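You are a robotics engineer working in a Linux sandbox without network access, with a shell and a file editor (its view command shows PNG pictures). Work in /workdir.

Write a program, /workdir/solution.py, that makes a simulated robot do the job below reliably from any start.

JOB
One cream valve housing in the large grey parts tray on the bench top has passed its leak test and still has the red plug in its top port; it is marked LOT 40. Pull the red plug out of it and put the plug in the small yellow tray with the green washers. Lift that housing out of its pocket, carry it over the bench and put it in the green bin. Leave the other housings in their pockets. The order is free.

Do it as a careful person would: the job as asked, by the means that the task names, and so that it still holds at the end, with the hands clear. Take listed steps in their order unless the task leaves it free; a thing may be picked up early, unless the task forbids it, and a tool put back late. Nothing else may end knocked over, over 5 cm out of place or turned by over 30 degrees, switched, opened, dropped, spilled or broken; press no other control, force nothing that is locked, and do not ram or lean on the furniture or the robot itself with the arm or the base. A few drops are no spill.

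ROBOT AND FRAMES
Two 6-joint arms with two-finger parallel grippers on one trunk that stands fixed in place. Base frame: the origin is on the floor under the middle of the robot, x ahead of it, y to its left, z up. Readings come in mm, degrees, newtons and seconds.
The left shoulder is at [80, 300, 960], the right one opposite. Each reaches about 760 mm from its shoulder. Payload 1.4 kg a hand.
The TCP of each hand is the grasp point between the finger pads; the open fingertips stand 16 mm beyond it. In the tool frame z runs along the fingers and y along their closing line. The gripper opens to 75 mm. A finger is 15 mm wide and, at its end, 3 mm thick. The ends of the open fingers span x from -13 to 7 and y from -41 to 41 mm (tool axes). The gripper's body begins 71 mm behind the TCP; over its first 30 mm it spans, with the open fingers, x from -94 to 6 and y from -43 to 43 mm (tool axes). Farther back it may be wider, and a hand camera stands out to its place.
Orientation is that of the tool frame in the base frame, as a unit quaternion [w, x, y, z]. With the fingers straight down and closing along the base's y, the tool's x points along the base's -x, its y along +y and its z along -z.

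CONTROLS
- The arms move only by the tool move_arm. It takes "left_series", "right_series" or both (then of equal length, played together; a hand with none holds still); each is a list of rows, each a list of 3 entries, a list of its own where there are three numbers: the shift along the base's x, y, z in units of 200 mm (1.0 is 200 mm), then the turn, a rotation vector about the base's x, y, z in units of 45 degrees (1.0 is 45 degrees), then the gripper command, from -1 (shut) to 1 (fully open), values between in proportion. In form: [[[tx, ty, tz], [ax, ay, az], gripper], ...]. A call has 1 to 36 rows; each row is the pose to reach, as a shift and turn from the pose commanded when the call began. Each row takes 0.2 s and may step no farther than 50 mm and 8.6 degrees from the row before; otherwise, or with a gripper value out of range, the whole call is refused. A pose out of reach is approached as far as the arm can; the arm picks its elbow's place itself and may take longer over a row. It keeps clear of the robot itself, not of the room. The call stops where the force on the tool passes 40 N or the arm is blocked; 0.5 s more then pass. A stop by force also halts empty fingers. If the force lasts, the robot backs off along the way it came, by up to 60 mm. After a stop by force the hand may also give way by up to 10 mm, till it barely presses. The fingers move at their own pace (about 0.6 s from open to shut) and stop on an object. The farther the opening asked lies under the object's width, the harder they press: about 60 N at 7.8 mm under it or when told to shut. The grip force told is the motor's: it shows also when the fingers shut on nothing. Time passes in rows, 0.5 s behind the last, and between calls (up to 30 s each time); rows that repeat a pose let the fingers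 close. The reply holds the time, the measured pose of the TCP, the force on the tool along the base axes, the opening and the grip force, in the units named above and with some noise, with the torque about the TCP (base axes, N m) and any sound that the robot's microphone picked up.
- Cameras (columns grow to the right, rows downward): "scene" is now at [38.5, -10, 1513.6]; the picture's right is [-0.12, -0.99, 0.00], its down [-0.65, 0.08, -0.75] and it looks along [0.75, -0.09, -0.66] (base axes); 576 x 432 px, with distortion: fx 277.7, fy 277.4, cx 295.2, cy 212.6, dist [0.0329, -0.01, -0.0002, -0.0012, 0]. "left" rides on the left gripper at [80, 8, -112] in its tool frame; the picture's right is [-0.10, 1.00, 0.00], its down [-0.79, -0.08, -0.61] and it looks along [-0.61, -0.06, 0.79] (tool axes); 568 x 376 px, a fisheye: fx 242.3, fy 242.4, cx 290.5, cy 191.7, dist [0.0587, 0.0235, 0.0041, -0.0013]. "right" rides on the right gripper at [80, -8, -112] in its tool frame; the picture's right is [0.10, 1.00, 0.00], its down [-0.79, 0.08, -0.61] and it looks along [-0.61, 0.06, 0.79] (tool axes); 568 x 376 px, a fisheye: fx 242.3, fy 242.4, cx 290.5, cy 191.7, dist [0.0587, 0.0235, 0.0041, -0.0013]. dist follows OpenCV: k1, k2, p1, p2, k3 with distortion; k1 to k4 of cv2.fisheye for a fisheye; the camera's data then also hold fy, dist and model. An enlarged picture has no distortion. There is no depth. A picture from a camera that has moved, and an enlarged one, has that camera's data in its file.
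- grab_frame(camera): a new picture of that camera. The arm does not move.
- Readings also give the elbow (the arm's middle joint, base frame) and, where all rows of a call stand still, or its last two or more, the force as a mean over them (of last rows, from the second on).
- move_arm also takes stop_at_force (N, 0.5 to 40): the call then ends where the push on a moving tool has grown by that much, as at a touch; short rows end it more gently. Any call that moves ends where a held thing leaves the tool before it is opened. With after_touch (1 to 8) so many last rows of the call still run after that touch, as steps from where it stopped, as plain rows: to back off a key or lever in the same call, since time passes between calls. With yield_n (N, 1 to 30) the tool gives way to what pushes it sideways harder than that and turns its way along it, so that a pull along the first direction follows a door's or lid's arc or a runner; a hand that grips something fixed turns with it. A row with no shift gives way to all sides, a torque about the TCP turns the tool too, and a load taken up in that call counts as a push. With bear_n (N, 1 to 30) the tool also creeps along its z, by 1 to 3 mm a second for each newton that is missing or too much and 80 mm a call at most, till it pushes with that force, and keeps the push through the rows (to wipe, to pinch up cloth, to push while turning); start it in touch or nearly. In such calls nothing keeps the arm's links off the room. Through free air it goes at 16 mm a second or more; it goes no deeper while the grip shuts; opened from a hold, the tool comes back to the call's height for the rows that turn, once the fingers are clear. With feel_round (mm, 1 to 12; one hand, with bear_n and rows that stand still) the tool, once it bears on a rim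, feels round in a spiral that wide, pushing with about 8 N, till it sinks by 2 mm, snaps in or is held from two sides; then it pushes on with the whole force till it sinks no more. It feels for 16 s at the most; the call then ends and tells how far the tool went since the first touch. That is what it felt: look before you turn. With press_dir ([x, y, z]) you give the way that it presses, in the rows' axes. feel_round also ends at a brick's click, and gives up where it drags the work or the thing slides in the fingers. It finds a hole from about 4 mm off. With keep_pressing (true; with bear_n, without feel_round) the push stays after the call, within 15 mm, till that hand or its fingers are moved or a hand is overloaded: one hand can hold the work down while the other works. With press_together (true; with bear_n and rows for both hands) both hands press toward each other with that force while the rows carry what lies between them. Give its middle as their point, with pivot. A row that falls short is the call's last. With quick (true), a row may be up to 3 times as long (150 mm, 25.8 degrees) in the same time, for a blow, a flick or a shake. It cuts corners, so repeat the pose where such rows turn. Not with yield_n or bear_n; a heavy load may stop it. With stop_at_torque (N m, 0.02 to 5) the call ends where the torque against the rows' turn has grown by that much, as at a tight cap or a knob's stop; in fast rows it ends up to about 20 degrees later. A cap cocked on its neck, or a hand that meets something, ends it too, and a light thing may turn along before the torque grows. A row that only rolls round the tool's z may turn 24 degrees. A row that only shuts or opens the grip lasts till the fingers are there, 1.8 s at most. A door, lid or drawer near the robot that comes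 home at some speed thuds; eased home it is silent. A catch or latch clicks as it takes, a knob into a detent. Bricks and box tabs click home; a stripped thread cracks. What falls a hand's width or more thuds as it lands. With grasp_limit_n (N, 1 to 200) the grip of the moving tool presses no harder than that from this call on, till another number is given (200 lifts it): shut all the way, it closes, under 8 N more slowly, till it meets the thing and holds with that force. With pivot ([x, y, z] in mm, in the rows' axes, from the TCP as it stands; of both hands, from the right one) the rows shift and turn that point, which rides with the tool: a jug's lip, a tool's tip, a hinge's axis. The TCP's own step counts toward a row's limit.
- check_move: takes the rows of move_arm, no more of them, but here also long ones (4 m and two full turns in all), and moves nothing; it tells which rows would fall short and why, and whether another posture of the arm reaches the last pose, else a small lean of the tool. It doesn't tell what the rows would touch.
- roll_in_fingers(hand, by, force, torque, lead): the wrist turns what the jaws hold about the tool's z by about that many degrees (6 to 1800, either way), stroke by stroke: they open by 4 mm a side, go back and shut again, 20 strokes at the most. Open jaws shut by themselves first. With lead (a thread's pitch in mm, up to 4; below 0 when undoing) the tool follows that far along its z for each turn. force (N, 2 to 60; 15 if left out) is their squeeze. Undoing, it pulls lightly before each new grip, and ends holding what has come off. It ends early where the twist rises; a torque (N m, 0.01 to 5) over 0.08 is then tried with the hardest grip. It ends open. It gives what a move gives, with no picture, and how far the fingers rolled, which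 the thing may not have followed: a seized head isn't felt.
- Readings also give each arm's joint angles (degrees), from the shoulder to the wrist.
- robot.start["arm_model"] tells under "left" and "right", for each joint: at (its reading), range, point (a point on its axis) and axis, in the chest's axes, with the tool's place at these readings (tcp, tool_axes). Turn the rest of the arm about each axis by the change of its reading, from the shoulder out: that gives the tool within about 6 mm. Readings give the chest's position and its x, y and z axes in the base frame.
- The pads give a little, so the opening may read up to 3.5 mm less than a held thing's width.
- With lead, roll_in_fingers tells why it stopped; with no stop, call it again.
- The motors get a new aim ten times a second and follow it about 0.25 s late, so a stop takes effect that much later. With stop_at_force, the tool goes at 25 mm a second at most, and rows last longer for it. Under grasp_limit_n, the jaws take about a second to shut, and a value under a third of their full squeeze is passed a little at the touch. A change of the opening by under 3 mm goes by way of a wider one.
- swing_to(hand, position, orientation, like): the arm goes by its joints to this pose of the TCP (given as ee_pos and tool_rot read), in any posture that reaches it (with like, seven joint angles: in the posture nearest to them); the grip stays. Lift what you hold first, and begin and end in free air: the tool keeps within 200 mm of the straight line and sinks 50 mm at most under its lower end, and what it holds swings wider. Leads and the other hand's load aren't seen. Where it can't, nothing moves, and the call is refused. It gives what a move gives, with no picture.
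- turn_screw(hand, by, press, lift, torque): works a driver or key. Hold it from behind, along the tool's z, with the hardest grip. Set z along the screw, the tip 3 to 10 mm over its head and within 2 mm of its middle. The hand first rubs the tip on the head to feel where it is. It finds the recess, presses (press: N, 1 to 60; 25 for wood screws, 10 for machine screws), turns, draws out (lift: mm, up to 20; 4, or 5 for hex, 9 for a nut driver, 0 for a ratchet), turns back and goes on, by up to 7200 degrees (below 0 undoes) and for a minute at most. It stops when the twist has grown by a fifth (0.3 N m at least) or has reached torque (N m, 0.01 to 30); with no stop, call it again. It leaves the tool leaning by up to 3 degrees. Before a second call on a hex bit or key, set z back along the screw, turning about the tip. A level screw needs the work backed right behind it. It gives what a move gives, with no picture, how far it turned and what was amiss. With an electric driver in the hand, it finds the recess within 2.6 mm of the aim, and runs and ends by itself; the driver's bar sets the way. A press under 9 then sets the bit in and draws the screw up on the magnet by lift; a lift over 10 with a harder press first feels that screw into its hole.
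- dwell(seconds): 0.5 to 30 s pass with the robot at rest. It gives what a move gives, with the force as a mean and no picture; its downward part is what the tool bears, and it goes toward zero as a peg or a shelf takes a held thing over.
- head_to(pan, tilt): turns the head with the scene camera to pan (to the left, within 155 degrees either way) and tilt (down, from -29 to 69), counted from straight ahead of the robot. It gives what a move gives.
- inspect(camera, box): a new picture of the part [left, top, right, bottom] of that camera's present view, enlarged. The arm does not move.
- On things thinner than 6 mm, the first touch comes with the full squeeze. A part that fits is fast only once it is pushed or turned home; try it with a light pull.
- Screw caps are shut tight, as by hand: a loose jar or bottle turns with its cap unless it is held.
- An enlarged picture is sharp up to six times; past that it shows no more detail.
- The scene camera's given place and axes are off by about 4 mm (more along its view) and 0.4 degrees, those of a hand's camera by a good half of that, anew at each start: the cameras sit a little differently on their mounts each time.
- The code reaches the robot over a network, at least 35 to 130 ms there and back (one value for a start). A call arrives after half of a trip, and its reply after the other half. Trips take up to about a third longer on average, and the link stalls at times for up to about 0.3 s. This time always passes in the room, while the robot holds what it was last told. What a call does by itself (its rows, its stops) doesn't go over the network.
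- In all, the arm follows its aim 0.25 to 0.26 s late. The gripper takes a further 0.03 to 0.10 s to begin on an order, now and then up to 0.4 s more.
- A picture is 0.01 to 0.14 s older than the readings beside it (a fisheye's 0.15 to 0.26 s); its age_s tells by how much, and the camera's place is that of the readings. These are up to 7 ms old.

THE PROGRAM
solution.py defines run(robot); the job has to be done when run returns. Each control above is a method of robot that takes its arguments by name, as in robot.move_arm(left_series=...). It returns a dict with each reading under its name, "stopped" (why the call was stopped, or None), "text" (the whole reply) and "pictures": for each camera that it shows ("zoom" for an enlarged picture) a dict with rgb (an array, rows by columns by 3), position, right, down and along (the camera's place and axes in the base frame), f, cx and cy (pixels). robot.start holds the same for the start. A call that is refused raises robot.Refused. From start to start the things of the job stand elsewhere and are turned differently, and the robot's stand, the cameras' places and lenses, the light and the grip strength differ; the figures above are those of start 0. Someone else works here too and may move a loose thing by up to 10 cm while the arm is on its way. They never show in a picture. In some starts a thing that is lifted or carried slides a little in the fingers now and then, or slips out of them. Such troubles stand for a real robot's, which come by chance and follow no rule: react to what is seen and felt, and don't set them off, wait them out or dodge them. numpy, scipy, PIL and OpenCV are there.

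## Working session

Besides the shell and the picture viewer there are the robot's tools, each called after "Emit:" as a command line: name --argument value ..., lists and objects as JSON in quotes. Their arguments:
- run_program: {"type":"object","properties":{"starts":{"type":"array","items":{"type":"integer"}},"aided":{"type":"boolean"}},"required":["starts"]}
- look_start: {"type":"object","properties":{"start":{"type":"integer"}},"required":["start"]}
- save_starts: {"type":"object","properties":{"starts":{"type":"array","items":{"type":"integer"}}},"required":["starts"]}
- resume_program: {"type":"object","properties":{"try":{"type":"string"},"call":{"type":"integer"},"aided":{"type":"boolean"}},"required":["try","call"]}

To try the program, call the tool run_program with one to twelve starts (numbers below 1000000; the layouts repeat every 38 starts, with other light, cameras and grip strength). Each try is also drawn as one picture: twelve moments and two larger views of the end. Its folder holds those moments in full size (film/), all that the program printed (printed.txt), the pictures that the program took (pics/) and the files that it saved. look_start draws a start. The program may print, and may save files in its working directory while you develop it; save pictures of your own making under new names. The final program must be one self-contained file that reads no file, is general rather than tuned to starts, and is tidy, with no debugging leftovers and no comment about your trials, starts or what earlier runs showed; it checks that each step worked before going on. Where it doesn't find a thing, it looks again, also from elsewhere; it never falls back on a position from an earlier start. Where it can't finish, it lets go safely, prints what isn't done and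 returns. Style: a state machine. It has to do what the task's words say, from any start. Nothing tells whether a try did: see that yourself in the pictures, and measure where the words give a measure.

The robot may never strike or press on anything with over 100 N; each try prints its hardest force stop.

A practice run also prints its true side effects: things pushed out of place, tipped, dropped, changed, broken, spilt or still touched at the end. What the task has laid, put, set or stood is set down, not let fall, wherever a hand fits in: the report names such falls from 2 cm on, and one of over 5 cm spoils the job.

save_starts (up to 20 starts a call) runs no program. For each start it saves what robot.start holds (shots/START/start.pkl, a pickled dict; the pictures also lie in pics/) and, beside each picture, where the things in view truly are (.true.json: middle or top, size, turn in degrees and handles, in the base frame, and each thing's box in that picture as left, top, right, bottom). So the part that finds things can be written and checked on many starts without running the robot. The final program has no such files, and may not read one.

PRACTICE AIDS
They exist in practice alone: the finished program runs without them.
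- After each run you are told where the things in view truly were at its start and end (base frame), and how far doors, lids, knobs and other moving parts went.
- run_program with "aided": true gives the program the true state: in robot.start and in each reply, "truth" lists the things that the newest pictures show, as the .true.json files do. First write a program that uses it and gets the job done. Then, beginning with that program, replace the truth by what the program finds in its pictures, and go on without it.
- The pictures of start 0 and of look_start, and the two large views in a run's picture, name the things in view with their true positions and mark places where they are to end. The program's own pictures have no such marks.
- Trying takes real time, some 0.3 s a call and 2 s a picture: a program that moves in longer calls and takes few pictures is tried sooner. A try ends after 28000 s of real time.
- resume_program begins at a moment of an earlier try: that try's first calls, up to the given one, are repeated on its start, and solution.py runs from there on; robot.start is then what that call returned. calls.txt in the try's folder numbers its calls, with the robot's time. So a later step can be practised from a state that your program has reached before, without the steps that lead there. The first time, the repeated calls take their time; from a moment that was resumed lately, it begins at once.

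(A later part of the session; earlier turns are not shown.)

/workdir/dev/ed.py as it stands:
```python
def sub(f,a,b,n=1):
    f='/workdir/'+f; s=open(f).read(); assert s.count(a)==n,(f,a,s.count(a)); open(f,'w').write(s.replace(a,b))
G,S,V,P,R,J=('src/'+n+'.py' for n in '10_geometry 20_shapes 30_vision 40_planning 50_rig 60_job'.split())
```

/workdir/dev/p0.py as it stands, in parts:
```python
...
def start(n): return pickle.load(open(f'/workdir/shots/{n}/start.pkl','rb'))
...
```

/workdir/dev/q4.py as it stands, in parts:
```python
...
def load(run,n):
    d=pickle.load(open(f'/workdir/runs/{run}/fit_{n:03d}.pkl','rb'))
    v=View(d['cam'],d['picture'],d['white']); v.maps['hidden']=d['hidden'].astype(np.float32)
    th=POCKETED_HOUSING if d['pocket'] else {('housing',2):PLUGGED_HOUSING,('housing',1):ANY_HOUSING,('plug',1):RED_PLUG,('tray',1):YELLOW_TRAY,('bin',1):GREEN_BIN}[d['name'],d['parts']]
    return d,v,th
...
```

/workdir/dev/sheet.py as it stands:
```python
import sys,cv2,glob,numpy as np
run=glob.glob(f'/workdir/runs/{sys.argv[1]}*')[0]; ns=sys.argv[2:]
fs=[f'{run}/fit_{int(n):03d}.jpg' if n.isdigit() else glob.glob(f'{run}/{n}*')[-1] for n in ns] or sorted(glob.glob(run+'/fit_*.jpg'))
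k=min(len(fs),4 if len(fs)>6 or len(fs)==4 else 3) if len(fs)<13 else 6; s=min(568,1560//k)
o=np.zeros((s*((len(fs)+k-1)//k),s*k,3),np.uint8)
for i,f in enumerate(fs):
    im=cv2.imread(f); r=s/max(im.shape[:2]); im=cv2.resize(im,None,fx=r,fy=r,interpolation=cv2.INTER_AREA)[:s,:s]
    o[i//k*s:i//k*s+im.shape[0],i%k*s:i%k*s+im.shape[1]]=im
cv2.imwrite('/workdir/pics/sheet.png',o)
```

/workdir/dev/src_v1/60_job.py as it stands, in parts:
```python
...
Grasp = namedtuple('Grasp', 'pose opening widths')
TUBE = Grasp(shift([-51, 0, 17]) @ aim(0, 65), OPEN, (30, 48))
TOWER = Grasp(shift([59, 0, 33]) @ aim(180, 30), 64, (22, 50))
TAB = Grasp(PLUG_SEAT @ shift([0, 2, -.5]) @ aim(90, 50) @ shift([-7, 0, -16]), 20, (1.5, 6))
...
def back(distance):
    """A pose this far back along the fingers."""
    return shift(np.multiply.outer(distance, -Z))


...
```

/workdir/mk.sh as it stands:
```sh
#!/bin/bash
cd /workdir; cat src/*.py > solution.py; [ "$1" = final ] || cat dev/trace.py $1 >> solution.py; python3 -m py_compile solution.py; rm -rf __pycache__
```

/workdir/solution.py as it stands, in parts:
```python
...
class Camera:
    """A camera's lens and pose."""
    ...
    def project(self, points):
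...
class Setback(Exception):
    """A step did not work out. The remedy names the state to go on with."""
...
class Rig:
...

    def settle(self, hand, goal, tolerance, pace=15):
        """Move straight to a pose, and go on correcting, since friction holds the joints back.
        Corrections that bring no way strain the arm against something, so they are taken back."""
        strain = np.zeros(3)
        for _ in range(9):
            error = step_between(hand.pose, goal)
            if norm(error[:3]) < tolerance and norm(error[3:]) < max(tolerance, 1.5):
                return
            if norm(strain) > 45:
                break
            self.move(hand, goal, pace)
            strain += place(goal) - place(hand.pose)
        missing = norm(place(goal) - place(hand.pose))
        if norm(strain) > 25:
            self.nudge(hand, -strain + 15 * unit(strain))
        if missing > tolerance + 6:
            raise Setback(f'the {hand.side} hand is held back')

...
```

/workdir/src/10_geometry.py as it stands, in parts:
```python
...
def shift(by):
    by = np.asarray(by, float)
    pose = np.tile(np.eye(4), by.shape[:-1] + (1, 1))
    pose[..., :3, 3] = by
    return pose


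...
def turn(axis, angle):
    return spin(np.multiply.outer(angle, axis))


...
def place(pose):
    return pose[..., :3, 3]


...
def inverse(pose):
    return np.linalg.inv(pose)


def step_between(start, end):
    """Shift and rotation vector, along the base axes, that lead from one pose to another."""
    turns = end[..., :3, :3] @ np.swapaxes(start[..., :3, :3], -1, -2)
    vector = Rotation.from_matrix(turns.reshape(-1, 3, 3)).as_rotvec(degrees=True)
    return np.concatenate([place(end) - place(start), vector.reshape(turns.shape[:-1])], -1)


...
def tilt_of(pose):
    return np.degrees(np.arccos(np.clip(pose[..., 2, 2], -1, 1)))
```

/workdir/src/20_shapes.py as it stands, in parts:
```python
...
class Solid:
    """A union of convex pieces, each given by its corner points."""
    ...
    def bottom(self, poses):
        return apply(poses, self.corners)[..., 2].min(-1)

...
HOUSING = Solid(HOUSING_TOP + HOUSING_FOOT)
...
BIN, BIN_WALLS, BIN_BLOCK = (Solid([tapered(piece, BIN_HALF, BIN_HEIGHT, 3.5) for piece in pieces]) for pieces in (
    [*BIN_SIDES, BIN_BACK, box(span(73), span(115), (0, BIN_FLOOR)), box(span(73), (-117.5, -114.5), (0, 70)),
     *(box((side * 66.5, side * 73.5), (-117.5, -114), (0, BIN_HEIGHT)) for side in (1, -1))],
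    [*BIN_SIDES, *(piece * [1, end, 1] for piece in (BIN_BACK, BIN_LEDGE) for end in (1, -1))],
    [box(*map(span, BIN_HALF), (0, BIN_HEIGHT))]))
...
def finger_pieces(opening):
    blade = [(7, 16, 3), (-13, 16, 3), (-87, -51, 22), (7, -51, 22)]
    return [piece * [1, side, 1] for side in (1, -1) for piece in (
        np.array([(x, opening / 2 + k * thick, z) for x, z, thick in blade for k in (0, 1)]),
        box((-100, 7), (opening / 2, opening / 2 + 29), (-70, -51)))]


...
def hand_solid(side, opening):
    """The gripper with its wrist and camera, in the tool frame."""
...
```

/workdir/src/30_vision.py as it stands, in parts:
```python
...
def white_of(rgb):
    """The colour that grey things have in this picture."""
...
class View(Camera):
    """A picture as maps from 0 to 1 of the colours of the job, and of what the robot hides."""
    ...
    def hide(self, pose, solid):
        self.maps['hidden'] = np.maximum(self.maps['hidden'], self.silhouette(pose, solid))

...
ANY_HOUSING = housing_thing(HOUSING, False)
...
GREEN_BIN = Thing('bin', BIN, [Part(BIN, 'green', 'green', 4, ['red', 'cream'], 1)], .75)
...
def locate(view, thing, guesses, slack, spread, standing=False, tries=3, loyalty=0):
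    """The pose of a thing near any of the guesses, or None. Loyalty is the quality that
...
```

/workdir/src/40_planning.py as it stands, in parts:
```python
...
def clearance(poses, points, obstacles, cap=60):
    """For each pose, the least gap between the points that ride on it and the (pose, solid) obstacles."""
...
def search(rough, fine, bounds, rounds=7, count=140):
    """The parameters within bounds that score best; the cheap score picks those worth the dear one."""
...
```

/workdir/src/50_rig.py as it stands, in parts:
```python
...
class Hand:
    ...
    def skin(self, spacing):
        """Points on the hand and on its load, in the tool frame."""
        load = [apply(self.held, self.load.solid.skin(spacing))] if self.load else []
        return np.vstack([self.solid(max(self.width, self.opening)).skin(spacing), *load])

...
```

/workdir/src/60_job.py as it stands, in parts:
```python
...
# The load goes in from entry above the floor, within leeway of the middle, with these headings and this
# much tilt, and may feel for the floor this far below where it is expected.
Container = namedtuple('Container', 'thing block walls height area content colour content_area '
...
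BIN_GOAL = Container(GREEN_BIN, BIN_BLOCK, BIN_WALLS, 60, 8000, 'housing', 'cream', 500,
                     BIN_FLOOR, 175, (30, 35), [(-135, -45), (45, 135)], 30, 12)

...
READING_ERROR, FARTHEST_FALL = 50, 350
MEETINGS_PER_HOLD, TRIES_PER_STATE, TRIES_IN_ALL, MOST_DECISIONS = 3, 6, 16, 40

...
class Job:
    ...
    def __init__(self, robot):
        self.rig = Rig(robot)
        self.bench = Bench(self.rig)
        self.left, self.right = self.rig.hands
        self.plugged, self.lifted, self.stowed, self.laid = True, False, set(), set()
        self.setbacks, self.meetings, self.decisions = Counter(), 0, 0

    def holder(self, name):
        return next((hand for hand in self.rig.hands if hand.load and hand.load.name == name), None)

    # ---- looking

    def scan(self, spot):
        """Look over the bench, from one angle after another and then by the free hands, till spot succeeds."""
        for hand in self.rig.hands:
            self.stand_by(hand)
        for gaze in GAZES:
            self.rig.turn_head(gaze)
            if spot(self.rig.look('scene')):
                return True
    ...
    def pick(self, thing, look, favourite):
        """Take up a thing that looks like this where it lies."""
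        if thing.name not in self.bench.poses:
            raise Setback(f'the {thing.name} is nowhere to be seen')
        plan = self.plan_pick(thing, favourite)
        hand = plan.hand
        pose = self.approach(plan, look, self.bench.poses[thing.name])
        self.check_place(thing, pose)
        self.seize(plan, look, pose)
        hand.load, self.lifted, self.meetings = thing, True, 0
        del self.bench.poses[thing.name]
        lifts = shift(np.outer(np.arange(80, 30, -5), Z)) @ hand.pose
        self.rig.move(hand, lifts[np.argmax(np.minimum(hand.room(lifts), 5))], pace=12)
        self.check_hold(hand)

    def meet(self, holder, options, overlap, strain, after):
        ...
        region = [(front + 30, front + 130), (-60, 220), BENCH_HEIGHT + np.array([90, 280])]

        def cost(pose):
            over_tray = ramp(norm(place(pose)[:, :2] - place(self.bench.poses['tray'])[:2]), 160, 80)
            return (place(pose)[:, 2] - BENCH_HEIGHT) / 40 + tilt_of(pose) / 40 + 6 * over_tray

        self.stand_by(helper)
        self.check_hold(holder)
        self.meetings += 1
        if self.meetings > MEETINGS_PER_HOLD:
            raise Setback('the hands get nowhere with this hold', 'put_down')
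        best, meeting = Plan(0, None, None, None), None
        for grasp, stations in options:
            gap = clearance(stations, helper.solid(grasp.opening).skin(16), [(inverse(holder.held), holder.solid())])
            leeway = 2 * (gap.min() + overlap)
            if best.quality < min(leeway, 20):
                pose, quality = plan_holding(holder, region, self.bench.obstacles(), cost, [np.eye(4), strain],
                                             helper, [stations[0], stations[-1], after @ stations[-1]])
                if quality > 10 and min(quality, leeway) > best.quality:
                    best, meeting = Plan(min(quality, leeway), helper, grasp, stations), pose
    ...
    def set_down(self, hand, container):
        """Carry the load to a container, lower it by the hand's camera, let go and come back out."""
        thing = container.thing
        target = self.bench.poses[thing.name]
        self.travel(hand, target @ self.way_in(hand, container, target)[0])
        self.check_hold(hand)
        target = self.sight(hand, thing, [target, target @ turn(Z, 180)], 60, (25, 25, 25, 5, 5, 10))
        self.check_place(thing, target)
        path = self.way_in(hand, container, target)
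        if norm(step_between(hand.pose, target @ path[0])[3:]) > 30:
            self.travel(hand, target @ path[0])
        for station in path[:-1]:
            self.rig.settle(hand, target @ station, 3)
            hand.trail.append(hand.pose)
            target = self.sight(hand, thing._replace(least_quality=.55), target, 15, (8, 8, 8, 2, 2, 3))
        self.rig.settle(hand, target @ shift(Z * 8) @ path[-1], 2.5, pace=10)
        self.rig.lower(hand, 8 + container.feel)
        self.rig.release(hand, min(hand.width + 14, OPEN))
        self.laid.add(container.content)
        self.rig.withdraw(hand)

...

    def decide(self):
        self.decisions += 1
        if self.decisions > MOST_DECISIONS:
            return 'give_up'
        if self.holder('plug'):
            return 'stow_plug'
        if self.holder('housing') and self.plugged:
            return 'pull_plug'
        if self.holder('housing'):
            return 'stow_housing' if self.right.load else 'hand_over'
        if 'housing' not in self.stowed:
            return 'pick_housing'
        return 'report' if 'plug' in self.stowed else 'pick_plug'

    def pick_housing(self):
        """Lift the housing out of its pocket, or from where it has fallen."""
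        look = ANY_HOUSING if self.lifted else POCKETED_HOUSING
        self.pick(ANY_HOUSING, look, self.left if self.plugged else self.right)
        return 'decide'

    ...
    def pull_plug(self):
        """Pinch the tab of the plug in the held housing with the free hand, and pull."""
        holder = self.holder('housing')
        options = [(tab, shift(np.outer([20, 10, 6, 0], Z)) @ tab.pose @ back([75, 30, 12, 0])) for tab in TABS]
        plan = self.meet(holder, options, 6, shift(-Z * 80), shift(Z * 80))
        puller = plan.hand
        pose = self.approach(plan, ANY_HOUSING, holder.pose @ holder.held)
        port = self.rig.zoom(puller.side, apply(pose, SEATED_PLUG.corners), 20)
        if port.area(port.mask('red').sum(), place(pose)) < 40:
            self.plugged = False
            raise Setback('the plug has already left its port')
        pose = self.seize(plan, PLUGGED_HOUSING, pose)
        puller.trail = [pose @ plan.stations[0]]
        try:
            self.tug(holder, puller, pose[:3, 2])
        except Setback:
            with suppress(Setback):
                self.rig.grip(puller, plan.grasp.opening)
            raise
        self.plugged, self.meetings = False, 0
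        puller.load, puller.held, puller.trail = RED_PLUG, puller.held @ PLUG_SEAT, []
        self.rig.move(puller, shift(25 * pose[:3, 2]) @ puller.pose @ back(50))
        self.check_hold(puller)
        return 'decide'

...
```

```bash
cd /workdir; awk '/STATE hand_over/{f=1} f{print} /STATE stow_housing/{exit}' runs/030_start1036/trace.txt | grep -v "see scene\|stowed?" | cut -c1-200
```

```text
 96   96.3 STATE hand_over
 98   98.3   see left housing OK [490,218,1024][-11,2,2] [0.76, 0.78, 0.77, 0.41] 0.79 d [-1, 0, 0, -1, 0, 0]
 98   98.3   held left [-55,1,16][177,68,176] 37.6
 99  102.1   travel left [434,214,1057][75,32,121] [4, -1, 3, -2, 2, -1]
 99  102.1   meet right 45.4 [59,0,33][0,30,180]
100  106.7   travel right [488,34,1099][-28,31,-127] [1, -2, 2, 0, 0, 0]
102  107.8   see right housing OK [465,180,1084][-47,10,45] [0.9, 0.88, 0.85, 0.86] 0.9 d [-14, 1, 46, 0, -2, 5]
105  110.5   see right housing OK [467,182,1086][-51,10,52] [0.89, 0.84, 0.88, 0.93] 0.93 d [2, 2, 2, 4, -5, -5]
109  114.5   see right housing OK [453,182,1087][-54,7,50] [0.79, 0.86, 0.85, 0.94] 0.94 d [-13, 0, 1, -4, 0, -3]
113  117.7   see right housing OK [446,197,1088][-57,4,47] [0.84, 0.97, 0.78, 0.93] 1.0 d [-7, 14, 1, -3, 0, -3]
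117  121.0   see right housing OK [448,198,1086][-59,2,45] [0.94, 0.93, 0.94, 0.93] 0.98 d [2, 1, -2, -4, 1, -2]
126  129.5   settle right [-0.  -1.4  4.3  0.2 -0.5  0. ] room 20
127  130.9   grip right 0 0.0 [459,134,1107][-36,22,-130]
128  132.3   grip right 64 63.7 [460,134,1107][-36,22,-130]
128  132.3 SETBACK in hand_over the right hand missed its hold on the housing
128  132.3 STATE recover
130  134.9 STATE survey
131  137.9   travel left [421,221,1047][166,67,176] [-1, -1, 1, 3, 0, 1]
132  142.5   travel right [290,-490,1130][165,50,180] [0, 0, 8, -2, 0, 1]
138  142.5 STATE hand_over
140  144.6   see left housing OK [474,209,1031][-10,1,2] [0.81, 0.77, 0.76, 0.71] 0.81 d [0, 0, 1, 0, 0, 0]
140  144.6   held left [-55,1,15][176,68,176] 37.3
141  148.2   travel left [435,195,1078][71,32,125] [3, -1, 7, -2, 1, -1]
141  148.2   meet right 45.0 [59,0,33][0,30,180]
142  152.6   travel right [469,10,1119][-36,34,-129] [-4, -4, -2, 0, 1, -1]
144  153.7   see right housing OK [458,160,1102][-51,16,44] [0.86, 0.9, 0.85, 0.85] 0.9 d [-14, 4, 42, 4, -1, 8]
147  156.5   see right housing OK [457,161,1101][-55,16,49] [0.92, 0.92, 0.76, 0.68] 0.92 d [-1, 2, -1, 3, -3, -6]
150  159.0   see right housing OK [447,160,1109][-60,11,48] [0.77, 0.9, 0.88, 0.89] 0.91 d [-10, -1, 8, -5, -3, -4]
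154  162.8   see right housing OK [446,176,1103][-60,13,49] [0.95, 0.83, 0.93, 0.93] 0.94 d [-1, 16, -6, 3, 1, 0]
157  165.4   see right housing OK [442,174,1106][-62,10,47] [0.92, 0.96, 0.92, 0.85] 0.96 d [-4, -2, 4, -4, 0, -2]
160  167.7   see right housing OK [446,171,1105][-62,9,45] [0.86, 0.91, 0.92, 0.94] 0.94 d [4, -2, -1, -2, 1, 0]
163  171.4   settle right [ 0.2  0.6 -0.1  0.1 -0.1  0.2] room 47
164  172.6   grip right 0 31.0 [453,106,1118][-38,29,-127]
165  173.8   grip left 75 74.4 [438,194,1084][70,35,126]
167  178.6   travel left [290,490,1130][-165,50,-180] [1, -2, 4, 1, 0, -1]
169  179.7   see right housing OK [444,166,1098][-62,9,44] [0.42, 0.75, 0.51, 0.73] 0.76 d [1, -4, -1, 0, 0, 0]
169  179.7   held right [55,1,33][0,30,-180] 31.0
169  179.7 STATE stow_housing
```

View /workdir/runs/030_start1037/film.png

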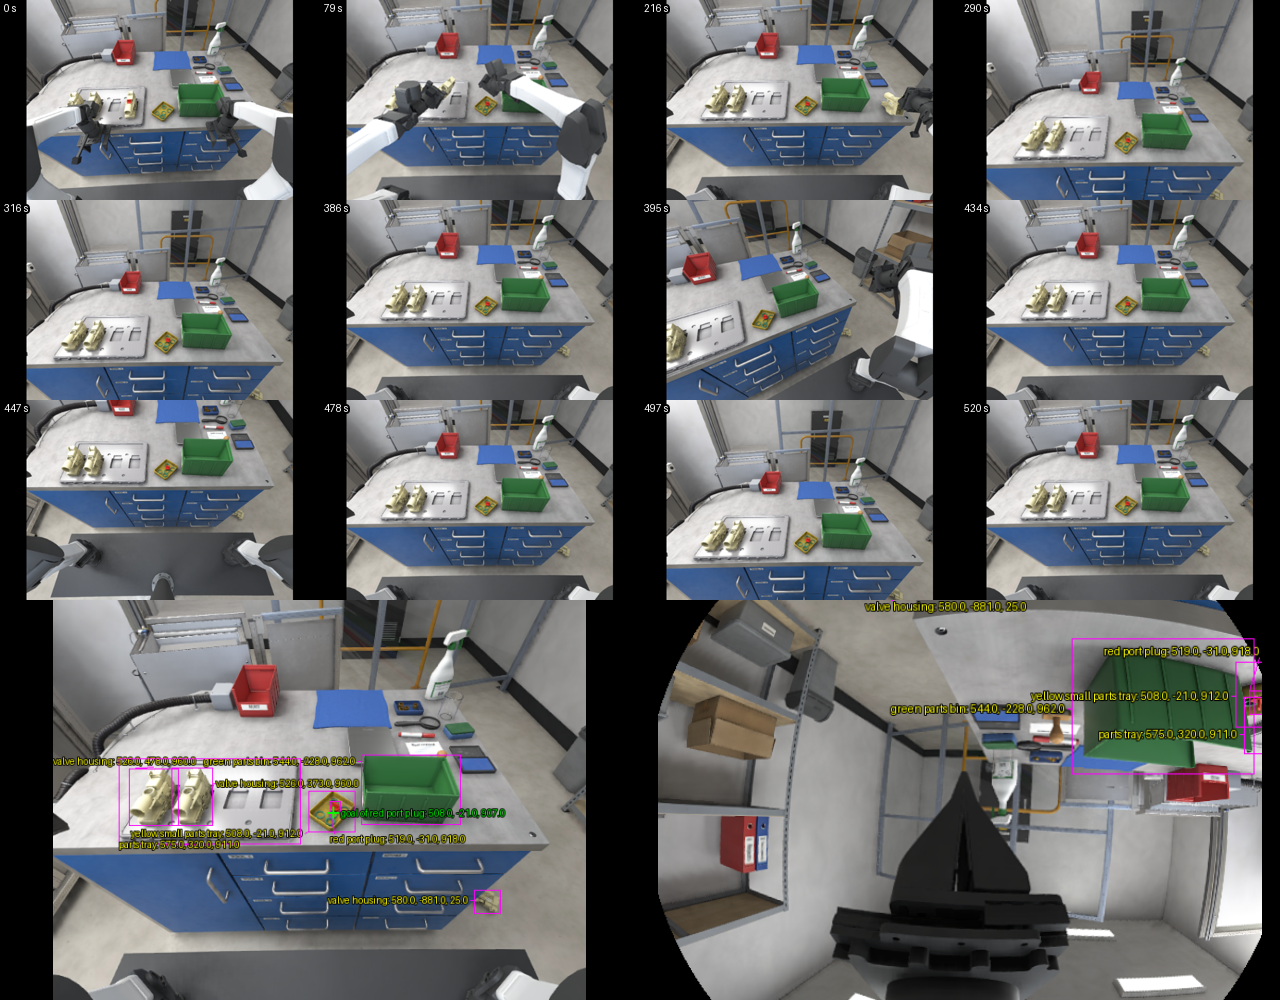

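```bash
cd /workdir; python3 - <<'E'
import glob,re
for f in sorted(glob.glob('runs/0[23]*/trace.txt')):
    L=open(f).read().split('\n'); state=None; out=[]
    for l in L:
        m=re.search(r'STATE (\w+)',l)
        if m: state=m.group(1)
        m=re.search(r'grip right 0 ([\d.]+)',l)
        if m and state=='hand_over': out.append('G'+m.group(1))
        m=re.search(r'held right (\S+) ([\d.]+)',l)
        if m and state in('hand_over','stow_housing') and out: out.append(m.group(1)+m.group(2))
        if 'SETBACK' in l and state=='stow_housing': out.append('!'+l[-22:])
        m=re.search(r'lowered (\S+)',l)
        if m and state=='stow_housing': out.append('low'+m.group(1))
    if out: print(f[5:-10].replace('_start',':'),' '.join(out)[:150])
E
```

```text
020:10 G31.0 [56,3,34][0,30,-180]31.0 [59,2,39][0,30,-179]31.0 low6.9
020:11 G34.9 [57,1,35][0,30,-180]35.2 [42,1,43][0,-2,-180]35.2 low18.1
020:12 G31.5 [59,-3,34][0,30,179]31.5 [63,-4,40][0,31,179]31.5 low9.8
020:13 G31.5 [57,1,34][0,30,179]31.5 [57,0,35][0,30,179]31.5 low2.7
020:9 G31.3 [60,-1,34][0,30,180]31.3 [62,0,40][0,30,180]31.3 low11.5
021:14 G27.2 [58,-2,33][0,30,180]27.0 [59,-3,33][0,29,180]26.9 low2.7
021:15 G26.7 [44,1,39][0,10,179]26.9 [60,0,28][0,32,179]26.9 low7.5
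021:16 G31.3 [63,1,30][1,33,-180]31.3 [65,2,31][0,34,180]31.3 low14.7
021:17 G31.0 [58,2,35][0,31,-180]31.0 [56,1,33][0,30,-180]31.0 ! does not find the bin [56,1,33][1,30,-180]31.0 low13.9
021:18 G27.0 [60,3,38][0,30,180]26.9 [58,2,39][0,29,-180]26.9 low2.2
021:3 G31.2 [58,2,34][0,30,-180]31.2 [59,2,34][1,30,-179]31.2 low6.6
022:19 G27.2 [61,-1,34][0,30,180]26.6 [60,0,34][0,29,180]26.6 low7.6
022:20 G31.6 [58,2,33][1,29,-179]31.6 [58,2,32][2,29,-179]31.6 low3.3
022:21 G26.8 [61,-1,34][0,29,180]26.7 [58,0,32][0,29,180]26.7 low6.2
022:22 G31.5 [56,2,37][0,29,180]31.5 [56,1,36][0,30,-180]31.5 low0.6
022:23 G26.7 [58,1,40][-1,30,180]26.7 [60,1,44][-1,29,178]26.7 ! cannot reach its goal [61,1,45][0,29,179]26.3 low18.8
022:24 G31.3 [61,3,32][0,30,180]31.3 [61,3,35][0,33,179]31.3 low18.9
022:25 G31.1 [57,-1,32][0,30,-180]31.1 [56,0,30][1,30,180]31.1 low5.6
023:26 G26.7 [60,-1,33][0,30,180]26.7 [61,-2,33][-1,30,179]26.7 low19.5
023:27 G48.4 [54,-1,28][0,31,180]48.4 [54,0,26][0,32,-180]48.4 low9.1
023:28 G26.7 [62,-1,34][0,30,-180]26.7 [63,0,33][0,30,180]26.7 low6.0
023:29 G27.0 [59,-5,38][0,29,180]26.9 [62,-3,41][0,28,179]26.9 low1.9
023:30 G31.2 [58,-2,33][0,31,180]31.2 [59,-2,32][0,31,180]31.2 low7.5
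023:31 G31.6 [56,4,32][0,29,180]31.6 [56,3,31][0,28,-179]31.6 low2.0
023:32 G26.9 [60,0,35][0,30,180]26.9 [58,0,34][0,29,180]26.9 low8.2
023:33 G31.3 [57,0,34][0,30,180]31.3 [53,0,32][0,29,180]31.3 low6.5
024:0 G31.5 [57,2,34][1,30,-179]31.5 [58,2,34][0,30,-179]31.5 low18.5
024:1 G31.6 [61,-1,32][-1,30,179]31.6 [61,-2,32][-1,29,179]31.6 low10.5
024:34 G26.8 [59,2,35][0,29,-180]26.8 [59,2,36][1,28,-179]26.8 low2.1
024:35 G13.9 G13.5 G13.1
024:7 G26.8 [61,0,34][0,29,180]26.7 [61,-1,36][0,28,180]26.7 low0.8
024:8 G31.4 [59,-2,33][0,29,-180]31.4 ! out of the right hand
025:2 G35.0 [60,-2,27][-1,31,179]35.0 [59,-1,28][0,30,179]35.0 low19.3
025:35 G31.2 [59,-2,34][-1,30,179]31.2 [59,-3,34][-1,29,179]31.2 low5.9
025:36 G31.0 [65,-1,33][0,42,180]31.0 [68,1,35][0,41,179]31.0 ! does not find the bin [69,1,36][0,41,179]31.0 ! does not find the bin [70,2,37][0,41,178]31.0
025:37 G31.5 [59,1,32][-1,30,180]31.5 [59,1,35][-1,31,180]31.5 low13.8
025:4 G31.2 [61,1,44][0,33,177]31.2 [67,2,35][0,34,178]31.2 low14.8
025:5 G31.3 [61,-1,29][0,29,-180]31.3 [62,0,32][0,27,180]31.3 low13.9
025:8 G31.2 [59,-2,30][0,30,180]31.2 ! out of the right hand
026:11 G27.1 [61,0,34][-1,30,180]26.8 [62,2,39][0,28,-180]26.8 low13.0
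026:12 G30.9 [61,0,34][0,29,180]30.9 [61,-1,35][0,27,179]30.9 low6.7
026:13 G35.0 [58,0,32][1,30,-180]35.0 [50,-1,34][0,30,180]34.9 ! out of the right hand
026:14 G26.9 [56,-3,30][0,31,180]26.9 [59,-3,35][-1,30,179]26.9 low21.0
026:15 G31.3 [57,-3,34][0,29,-180]31.5 ! out of the right hand
026:16 G31.4 [61,2,36][1,31,-180]31.4 [60,2,36][0,33,-180]31.3 low11.6
026:36 G31.4 [58,-7,36][-1,29,179]31.4 [57,-6,36][-1,30,178]31.4 ! does not find the bin [60,-5,38][-1,29,177]31.4 low19.6
026:6 G35.0 [59,2,31][0,29,-180]35.0 [62,3,33][0,32,180]35.0 low20.0
026:9 G35.1 [61,-3,26][2,66,-177]35.1 [64,-2,25][3,67,-176]35.1 low18.2
027:17 G31.1 [58,2,33][1,30,-179]31.1 [58,2,33][1,30,-179]31.1 low15.1
027:18 G33.7 [56,1,25][-5,27,176]30.9 [54,1,27][-4,26,176]30.9 low3.8
027:19 G27.4 [61,-1,36][0,29,180]26.8 [60,0,35][0,28,180]26.8 !no longer where it was [59,0,35][0,28,179]26.8 low5.3
027:20 G31.2 [58,1,30][0,31,-180]31.2 [58,2,29][1,30,-179]31.2 !no longer where it was [58,1,30][1,30,-179]31.2 low4.7
027:21 G26.8 [60,-1,36][0,29,180]26.7 [57,0,33][0,29,180]26.7 !no longer where it was [57,0,33][0,29,180]26.7 low0.9
027:22 G35.2 [58,-3,30][0,31,180]35.2 [59,-2,31][0,30,179]35.2 !no longer where it was
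029:22 G31.2 [59,1,35][0,29,-180]31.2 [59,1,34][0,30,-180]31.2 ! does not find the bin [61,0,37][0,32,-180]31.3 low5.2
029:23 G31.5 [57,3,35][0,30,-180]31.5 [57,2,34][0,30,-179]31.5 low18.8
029:24 G35.1 [58,1,26][0,32,180]35.1 [58,3,33][-1,31,179]31.2 !no longer where it was [58,3,34][-1,32,179]31.2 low18.1
029:25 G26.9 [59,2,33][-1,30,180]26.9 [59,2,35][0,28,180]26.9 !no longer where it was [60,3,36][0,28,179]26.9 low5.9
030:1026 G35.2 [61,3,32][-1,30,180]35.2 [61,2,32][-1,30,-180]35.2 low19.9
030:1027 G31.5 [59,1,36][0,29,180]31.5 [60,0,36][1,28,-179]31.5 low8.8
030:1028 G26.7 [59,1,32][0,30,180]26.7 [58,1,30][0,30,-180]26.7 low1.8
030:1029 G31.2 [56,-3,30][-2,29,179]31.1 [32,1,30][-1,27,180]31.1 low0.4
030:1030 G26.9 [61,-2,32][-1,30,180]26.9 [63,0,35][0,29,180]26.9 low9.6
030:1031 G31.5 [56,1,32][1,30,-179]31.5 [58,1,32][1,30,-178]31.5 low18.8
030:1032 G26.6 [63,-2,32][0,29,-180]26.6 [65,-2,42][0,32,-180]26.6 low18.0
030:1033 G31.4 [60,-2,33][0,30,180]31.4 [60,-1,36][0,32,179]31.3 low2.5
030:1034 G32.2 [54,4,38][1,26,-179]31.7 [48,-3,28][0,41,-180]31.7 low0.4
030:1035 G31.3 [60,1,34][0,29,180]31.3 [61,-1,34][0,29,-180]31.3 low9.3
030:1036 G0.0 G31.0 [55,1,33][0,30,-180]31.0 [40,-1,40][0,30,-179]31.0 low11.9
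030:1037 G34.6 [58,-3,31][1,66,-180]26.8 [57,-3,33][1,66,-179]26.8 !ight hand is held back [56,-3,38][1,68,-179]26.6 !ight hand is held back [55,-2,39][1,69,-1
```

```bash
cd /workdir; python3 dev/sheet.py 030_start1037 106 116 121 125 129 132 ; ls runs/030_start1037/pics | head -3
```

```text
000_left.json
000_left.png
000_right.json
```

View /workdir/pics/sheet.png

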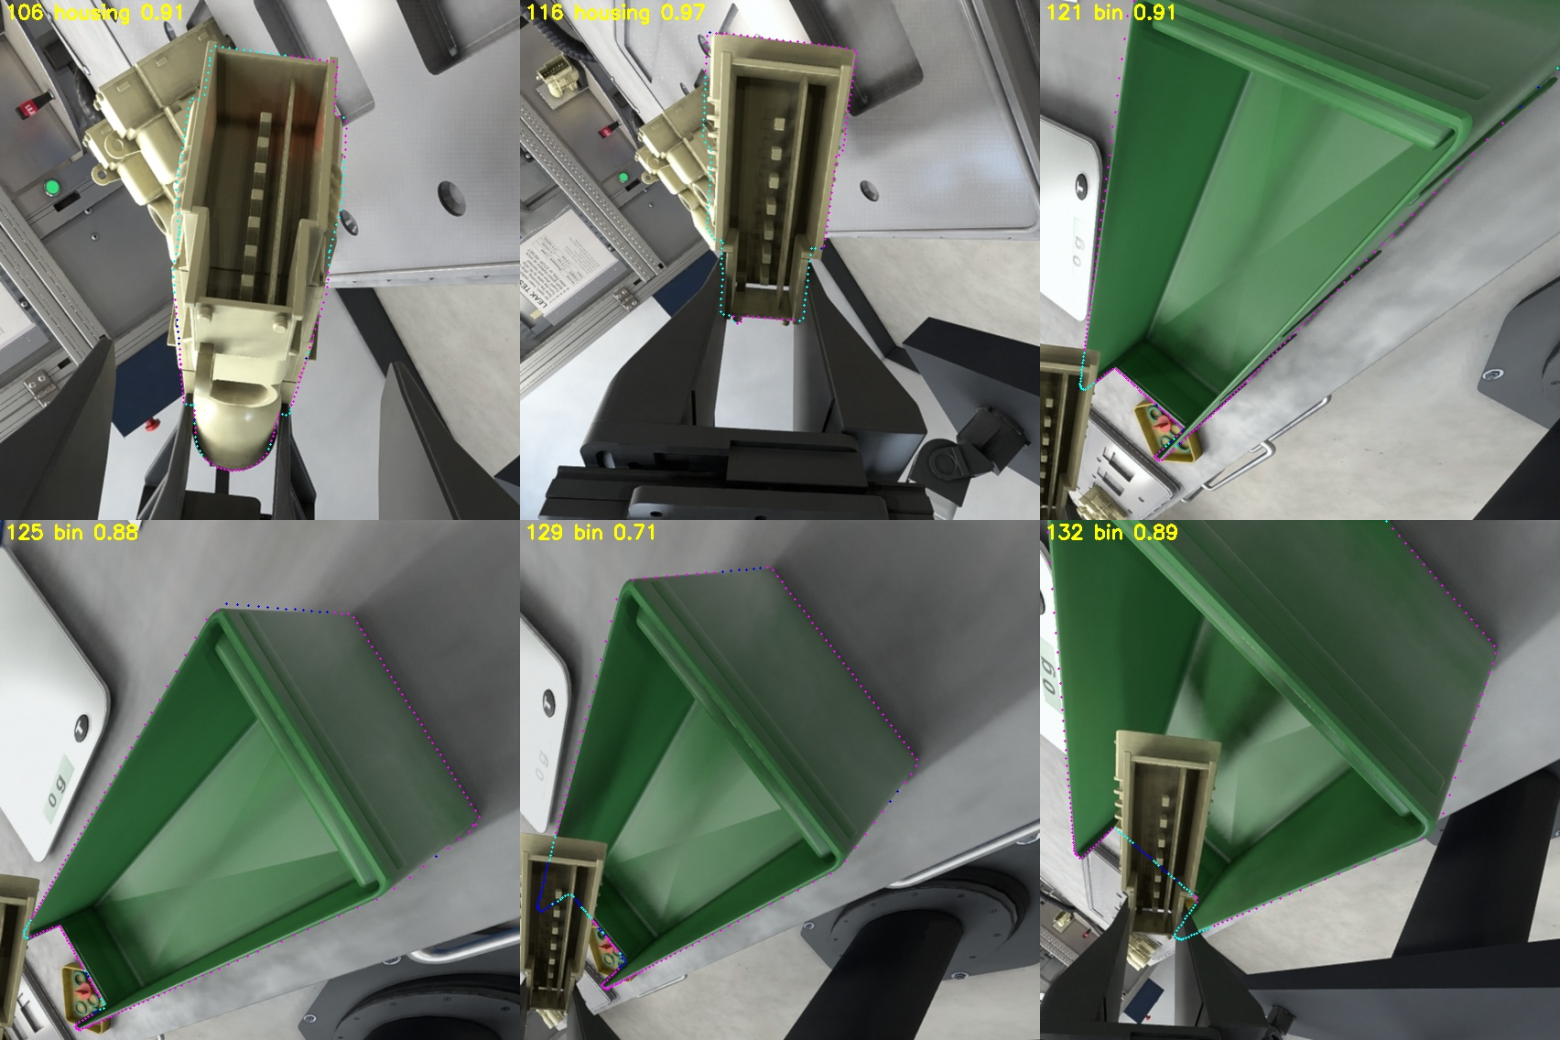

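```bash
cd /workdir; sed -n 131,138p runs/030_start1037/calls.txt; cat src/*.py > solution.py; cat >> solution.py <<'E'


def run(robot):
    import pickle
    s = dict(robot.start)
    print({k: s[k] for k in s if k.startswith('right_')})
    out = {'start': {k: v for k, v in s.items() if k != 'pictures'}}
    r = robot.grab_frame(camera='scene'); out['scene'] = r['pictures']['scene']; out['truth'] = r['truth']
    print([(x['name'], x['centre'], x['yaw'], x['tilt']) for x in r['truth'] if x['name'] in ('valve housing', 'green parts bin')])
    cam = Camera(r['pictures']['scene']); c = cam.project(np.array([530., -250, 1020]))
    z = robot.inspect(camera='scene', box=[int(c[0] - 75), int(c[1] - 60), int(c[0] + 75), int(c[1] + 60)])
    r = robot.grab_frame(camera='right'); out['right'] = r['pictures']['right']
    cv2.imwrite('z_scene.png', z['pictures']['zoom']['rgb'][:, :, ::-1]); cv2.imwrite('z_right.png', r['pictures']['right']['rgb'][:, :, ::-1])
    r = robot.grab_frame(camera='left'); cam = Camera(r['pictures']['left'])
    pickle.dump(out, open('probe.pkl', 'wb'))
E
```

```text
131 136.8 s dwell
132 136.8 s inspect
133 138.6 s move_arm
134 139.6 s move_arm
135 140.7 s move_arm
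136 142.2 s move_arm
137 143.2 s move_arm
138 144.8 s move_arm
```

Emit:
resume_program --try "030_start1037" --call 135 --aided true

```text
start 1037: the program ran to its end; ended at 141 s after 4 calls; force stops 0; side effects: housing plugged is still touched; picture: runs/031_start1037/film.png
truly, at the start (base frame, mm): valve housing middle [526.0, 163.0, 960.0], turned 0.0 degrees; red port plug middle [521.0, 163.0, 993.0], turned 0.0 degrees; yellow small parts tray middle [508.0, -21.0, 912.0], turned -40.0 degrees; green parts bin middle [536.0, -230.0, 962.0], turned 177.0 degrees; valve housing middle [526.0, 373.0, 960.0], turned 0.0 degrees; parts tray middle [575.0, 320.0, 911.0], turned 90.0 degrees; valve housing middle [526.0, 478.0, 960.0], turned 0.0 degrees; top spares drawer middle [567.0, -363.0, 762.0], slid to 0.0 (shut 0.0, open 400.0); fibre sealing washer middle [515.0, -57.0, 905.0], turned -40.0 degrees; fibre sealing washer middle [469.0, -14.0, 905.0], turned -40.0 degrees; fibre sealing washer middle [473.0, -15.0, 908.0], turned -40.0 degrees; fibre sealing washer middle [500.0, -25.0, 905.0], turned -40.0 degrees; fibre sealing washer middle [499.0, 14.0, 905.0], turned -40.0 degrees; fibre sealing washer middle [542.0, -27.0, 908.0], turned -40.0 degrees; top tool drawer middle [567.0, 82.0, 762.0], slid to 0.0 (shut 0.0, open 400.0); second spares drawer middle [561.0, -363.0, 589.0], slid to 0.0 (shut 0.0, open 400.0)
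truly, at the end (base frame, mm): valve housing middle [556.0, -222.0, 985.0], turned -110.0 degrees; red port plug middle [519.0, -31.0, 918.0], turned -38.0 degrees; yellow small parts tray middle [508.0, -21.0, 912.0], turned -40.0 degrees; green parts bin middle [540.0, -228.0, 962.0], turned 176.0 degrees; fibre sealing washer middle [515.0, -57.0, 905.0], turned -40.0 degrees; parts scale tare button middle [739.0, -230.0, 919.0], slid to -0.0 (shut 0.0, open 2.0); fibre sealing washer middle [542.0, -27.0, 908.0], turned -40.0 degrees; fibre sealing washer middle [545.0, -28.0, 905.0], turned -40.0 degrees; fibre sealing washer middle [500.0, -25.0, 905.0], turned -40.0 degrees; fibre sealing washer middle [473.0, -15.0, 908.0], turned -40.0 degrees; fibre sealing washer middle [469.0, -14.0, 905.0], turned -40.0 degrees; valve housing middle [526.0, 478.0, 960.0], turned 0.0 degrees; fibre sealing washer middle [499.0, 14.0, 905.0], turned -40.0 degrees; top spares drawer middle [567.0, -363.0, 762.0], slid to 0.0 (shut 0.0, open 400.0); valve housing middle [526.0, 373.0, 960.0], turned 0.0 degrees; parts scale middle [825.0, -175.0, 909.0], turned -90.0 degrees
truly, parts that move: top spares drawer slides from 0 (shut) to 400 (open) mm: 0 at the start, 0 to 0 on the way, 0 at the end; top tool drawer slides from 0 (shut) to 400 (open) mm: 0 at the start, 0 to 0 on the way, 0 at the end; second spares drawer slides from 0 (shut) to 400 (open) mm: 0 at the start, 0 to 0 on the way, 0 at the end; second tool drawer slides from 0 (shut) to 400 (open) mm: 0 at the start, 0 to 0 on the way, 0 at the end; parts scale tare button slides from 0 (shut) to 2 (open) mm: -0 at the start, -0 to -0 on the way, -0 at the end
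{'right_ee_pos': [524.9, -254.0, 1048.7], 'right_tool_rot': [-0.356, 0.738, -0.568, -0.082], 'right_ft_force': [-8.9, -2.0, 7.0], 'right_wrist_torque': [0.15, -0.32, 0.02], 'right_grip_width': 26.5, 'right_gripper_force': 56.6, 'right_joint angles': [-3.2, 26.2, 0.0, 62.1, 73.0, 50.7, -101.3], 'right_elbow': [194.6, -307.1, 1198.5]}
[('valve housing', [556.0, -223.0, 985.0], -110.0, 54), ('green parts bin', [540.0, -228.0, 962.0], 176.0, 0), ('valve housing', [526.0, 478.0, 960.0], 0.0, 0), ('valve housing', [526.0, 373.0, 960.0], 0.0, 0)]
```

```bash
cd /workdir; ./mk.sh; python3 -c "
import cv2,numpy as np
a=cv2.imread('runs/031_start1037/z_scene.png');b=cv2.imread('runs/031_start1037/z_right.png')
h=600;a=cv2.resize(a,(a.shape[1]*h//a.shape[0],h));b=cv2.resize(b,(b.shape[1]*h//b.shape[0],h))
cv2.imwrite('pics/p.png',np.hstack([a,b]))"
```

```text
(no output)
```

View /workdir/pics/p.png

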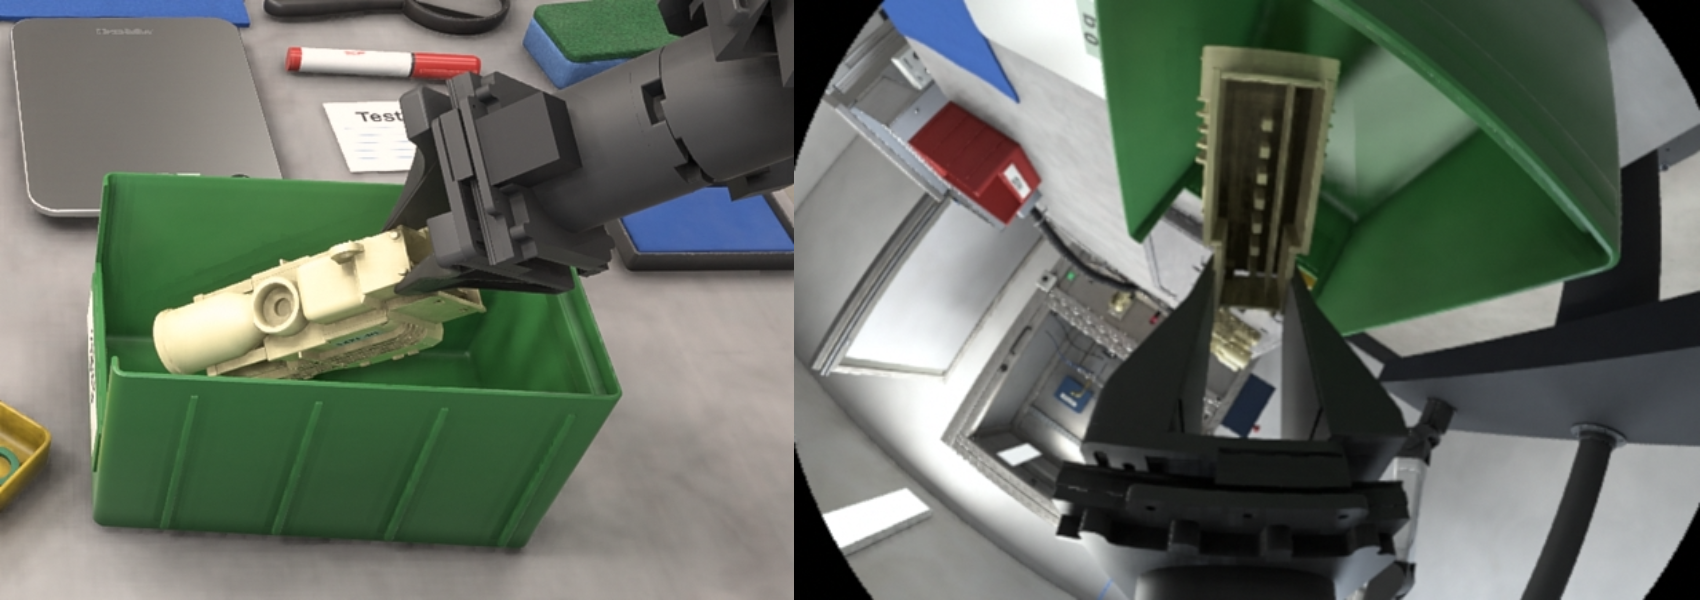

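```bash
cd /workdir; cat > dev/q9.py <<'E'
import pickle,glob
src=''.join(open(f).read() for f in sorted(glob.glob('/workdir/src/*.py'))); exec(src)
np.set_printoptions(precision=1,suppress=True,linewidth=200)
def P(p,e): T=shift(p); T[:3,:3]=Rotation.from_euler('ZYX',e,degrees=True).as_matrix(); return T
def S(T): return place(T).round(), Rotation.from_matrix(T[:3,:3]).as_euler('ZYX',degrees=True).round(), tilt_of(T).round()
o=pickle.load(open('/workdir/runs/031_start1037/probe.pkl','rb')); s=o['start']
hand=shift(s['right_ee_pos']); hand[:3,:3]=Rotation.from_quat(np.roll(s['right_tool_rot'],-1)).as_matrix()
held=inverse(P([57,-3,33],[1,66,-179]))
print('hand',S(hand)); print('housing by reading',S(hand@held),HOUSING.bottom(hand@held))
binp=P([538,-225,897],[175,-1,0]); goal=binp@shift(Z*8)@P([0,-6,76],[88,-29,27]); print('goal',S(goal),step_between(hand,goal@inverse(held)))
print([x for x in o['truth'] if x['name']=='valve housing'][0])
v=View('right',o['right'],white_of(o['right']['rgb'])); v.hide(hand,Solid(finger_pieces(27)))
b=locate(v,GREEN_BIN._replace(least_quality=.3),binp,15,(8,8,8,5,5,5)); print('bin now',S(b))
h=locate(v,ANY_HOUSING,hand@turn(Y,np.array([0,10,-10]))@held,12,(6,6,6,3,5,3)); print('housing now',S(h),S(inverse(h)@hand))
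rel=inverse(b)@h; print('rel',S(rel),'bottom',HOUSING.bottom(rel),'gap walls',clearance(rel,HOUSING.skin(5),[(np.eye(4),BIN_WALLS)]),'hand gap',clearance(inverse(b)@hand,hand_solid('right',26).skin(8),[(np.eye(4),BIN_WALLS)]))
z=pickle.load(open('/workdir/runs/031_start1037/probe.pkl','rb'))['scene']
v=View('scene',z,white_of(z['rgb']))
E
python3 dev/q9.py
```

```text
hand (array([ 525., -254., 1049.]), array([ -66.,   32., -149.]), np.float64(137.0))
housing by reading (array([ 548., -219.,  998.]), array([-98., -27.,  29.]), np.float64(39.0)) 927.6519161765718
goal (array([ 540., -219.,  981.]), array([-96., -29.,  26.]), np.float64(38.0)) [ -5.9   0.9 -15.2  -1.6   2.7   0. ]
{'name': 'valve housing', 'centre': [556.0, -223.0, 985.0], 'size': [148.0, 52.0, 104.0], 'yaw': -110.0, 'tilt': 54, 'foot_top_z': [893.0, 1077.0]}
bin now (array([ 538., -224.,  895.]), array([175.,  -1.,   0.]), np.float64(1.0))
housing now (array([ 552., -219.,  988.]), array([-101.,  -34.,   30.]), np.float64(44.0)) (array([67., -3., 35.]), array([   1.,   73., -178.]), np.float64(107.0))
rel (array([-12.,  -5.,  93.]), array([ 84., -33.,  31.]), np.float64(44.0)) bottom 18.47281845424203 gap walls 11.705904605865484 hand gap 32.30500793457031
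```

```bash
cd /workdir; python3 - <<'E'
exec(open('/workdir/dev/ed.py').read())
sub(P, "TOWER = Grasp(shift([59, 0, 33])", "TOWER = Grasp(shift([61.5, 0, 36])")
sub(R, '''    def settle(self, hand, goal, tolerance, pace=15):
        """Move straight to a pose, and go on correcting, since friction holds the joints back.
        Corrections that bring no way strain the arm against something, so they are taken back."""
''', '''    def settle(self, hand, goal, tolerance, pace=15, shortfall=0):
        """Move straight to a pose, and go on correcting, since friction holds the joints back.
        Corrections that bring no way strain the arm against something, so they are taken back.
        That is a setback unless the hand is within the shortfall of its goal."""
''')
sub(R, "if missing > tolerance + 6:", "if missing > tolerance + 6 + shortfall:")
sub(J, "# much tilt, and may feel for the floor this far below where it is expected.", "# much tilt, and may feel the floor this far above or below where it is expected.")
sub(J, "[(-135, -45), (45, 135)], 30, 12)", "[(-135, -45), (45, 135)], 30, 16)")
sub(J, "path[-1], 2.5, pace=10)", "path[-1], 2.5, pace=10, shortfall=container.feel)")
sub(J, "MEETINGS_PER_HOLD, TRIES_PER_STATE, TRIES_IN_ALL, MOST_DECISIONS = 3, 6, 16, 40", "TRIES_PER_HOLD, TRIES_PER_STATE, TRIES_IN_ALL, MOST_STEPS = 3, 6, 16, 40")
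sub(J, "self.setbacks, self.meetings, self.decisions = Counter(), 0, 0", "self.setbacks, self.steps = Counter(), []")
sub(J, "hand.load, self.lifted, self.meetings = thing, True, 0", "hand.load, self.lifted = thing, True")
sub(J, '''        self.meetings += 1
        if self.meetings > MEETINGS_PER_HOLD:
            raise Setback('the hands get nowhere with this hold', 'put_down')
''', '')
sub(J, "self.plugged, self.meetings = False, 0", "self.plugged = False")
old = open('/workdir/src/60_job.py').read()
a = old.index("    def decide(self):"); b = old.index("    def pick_housing(self):")
new = '''    def decide(self):
        """Take the step that is due, unless it has led nowhere time and again with the present hold."""
        step = self.step_due()
        if self.steps[-TRIES_PER_HOLD:] == [step] * TRIES_PER_HOLD and (self.left.load or self.right.load):
            step = 'put_down'
        self.steps.append(step)
        return step if len(self.steps) < MOST_STEPS else 'give_up'

'''
open('/workdir/src/60_job.py','w').write(old[:a] + new + old[b:])
sub(J, '''    # ---- looking
''', '''    def step_due(self):
        if self.holder('plug'):
            return 'stow_plug'
        if self.holder('housing') and self.plugged:
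            return 'pull_plug'
        if self.holder('housing'):
            return 'stow_housing' if self.right.load else 'hand_over'
        if 'housing' not in self.stowed:
            return 'pick_housing'
        return 'report' if 'plug' in self.stowed else 'pick_plug'

    # ---- looking
''')
E
grep -n "meetings" src/*.py dev/trace.py; python3 dev/sheet.py 030_start1036 102 105 109 113 117 160
cat src/*.py > solution.py; cat >> solution.py <<'E'


def run(robot):
    r = robot.grab_frame(camera='scene')
    print([(x['name'], x['centre'], x['yaw'], x['tilt']) for x in r['truth'] if x['name'] in ('valve housing', 'green parts bin')])
    print({k: v for k, v in robot.start.items() if k.startswith(('left_', 'right_'))})
    cam = Camera(r['pictures']['scene']); c = cam.project(np.array([400., 150, 1080]))
    z = robot.inspect(camera='scene', box=[max(int(c[0] - 160), 0), int(c[1] - 100), int(c[0] + 200), int(c[1] + 130)])
    ims = [z['pictures']['zoom']['rgb']] + [robot.grab_frame(camera=n)['pictures'][n]['rgb'] for n in ('left', 'right')]
    cv2.imwrite('z.png', np.hstack([cv2.resize(a, (a.shape[1] * 420 // a.shape[0], 420)) for a in ims])[:, :, ::-1])
E
```

```text
(no output)
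```

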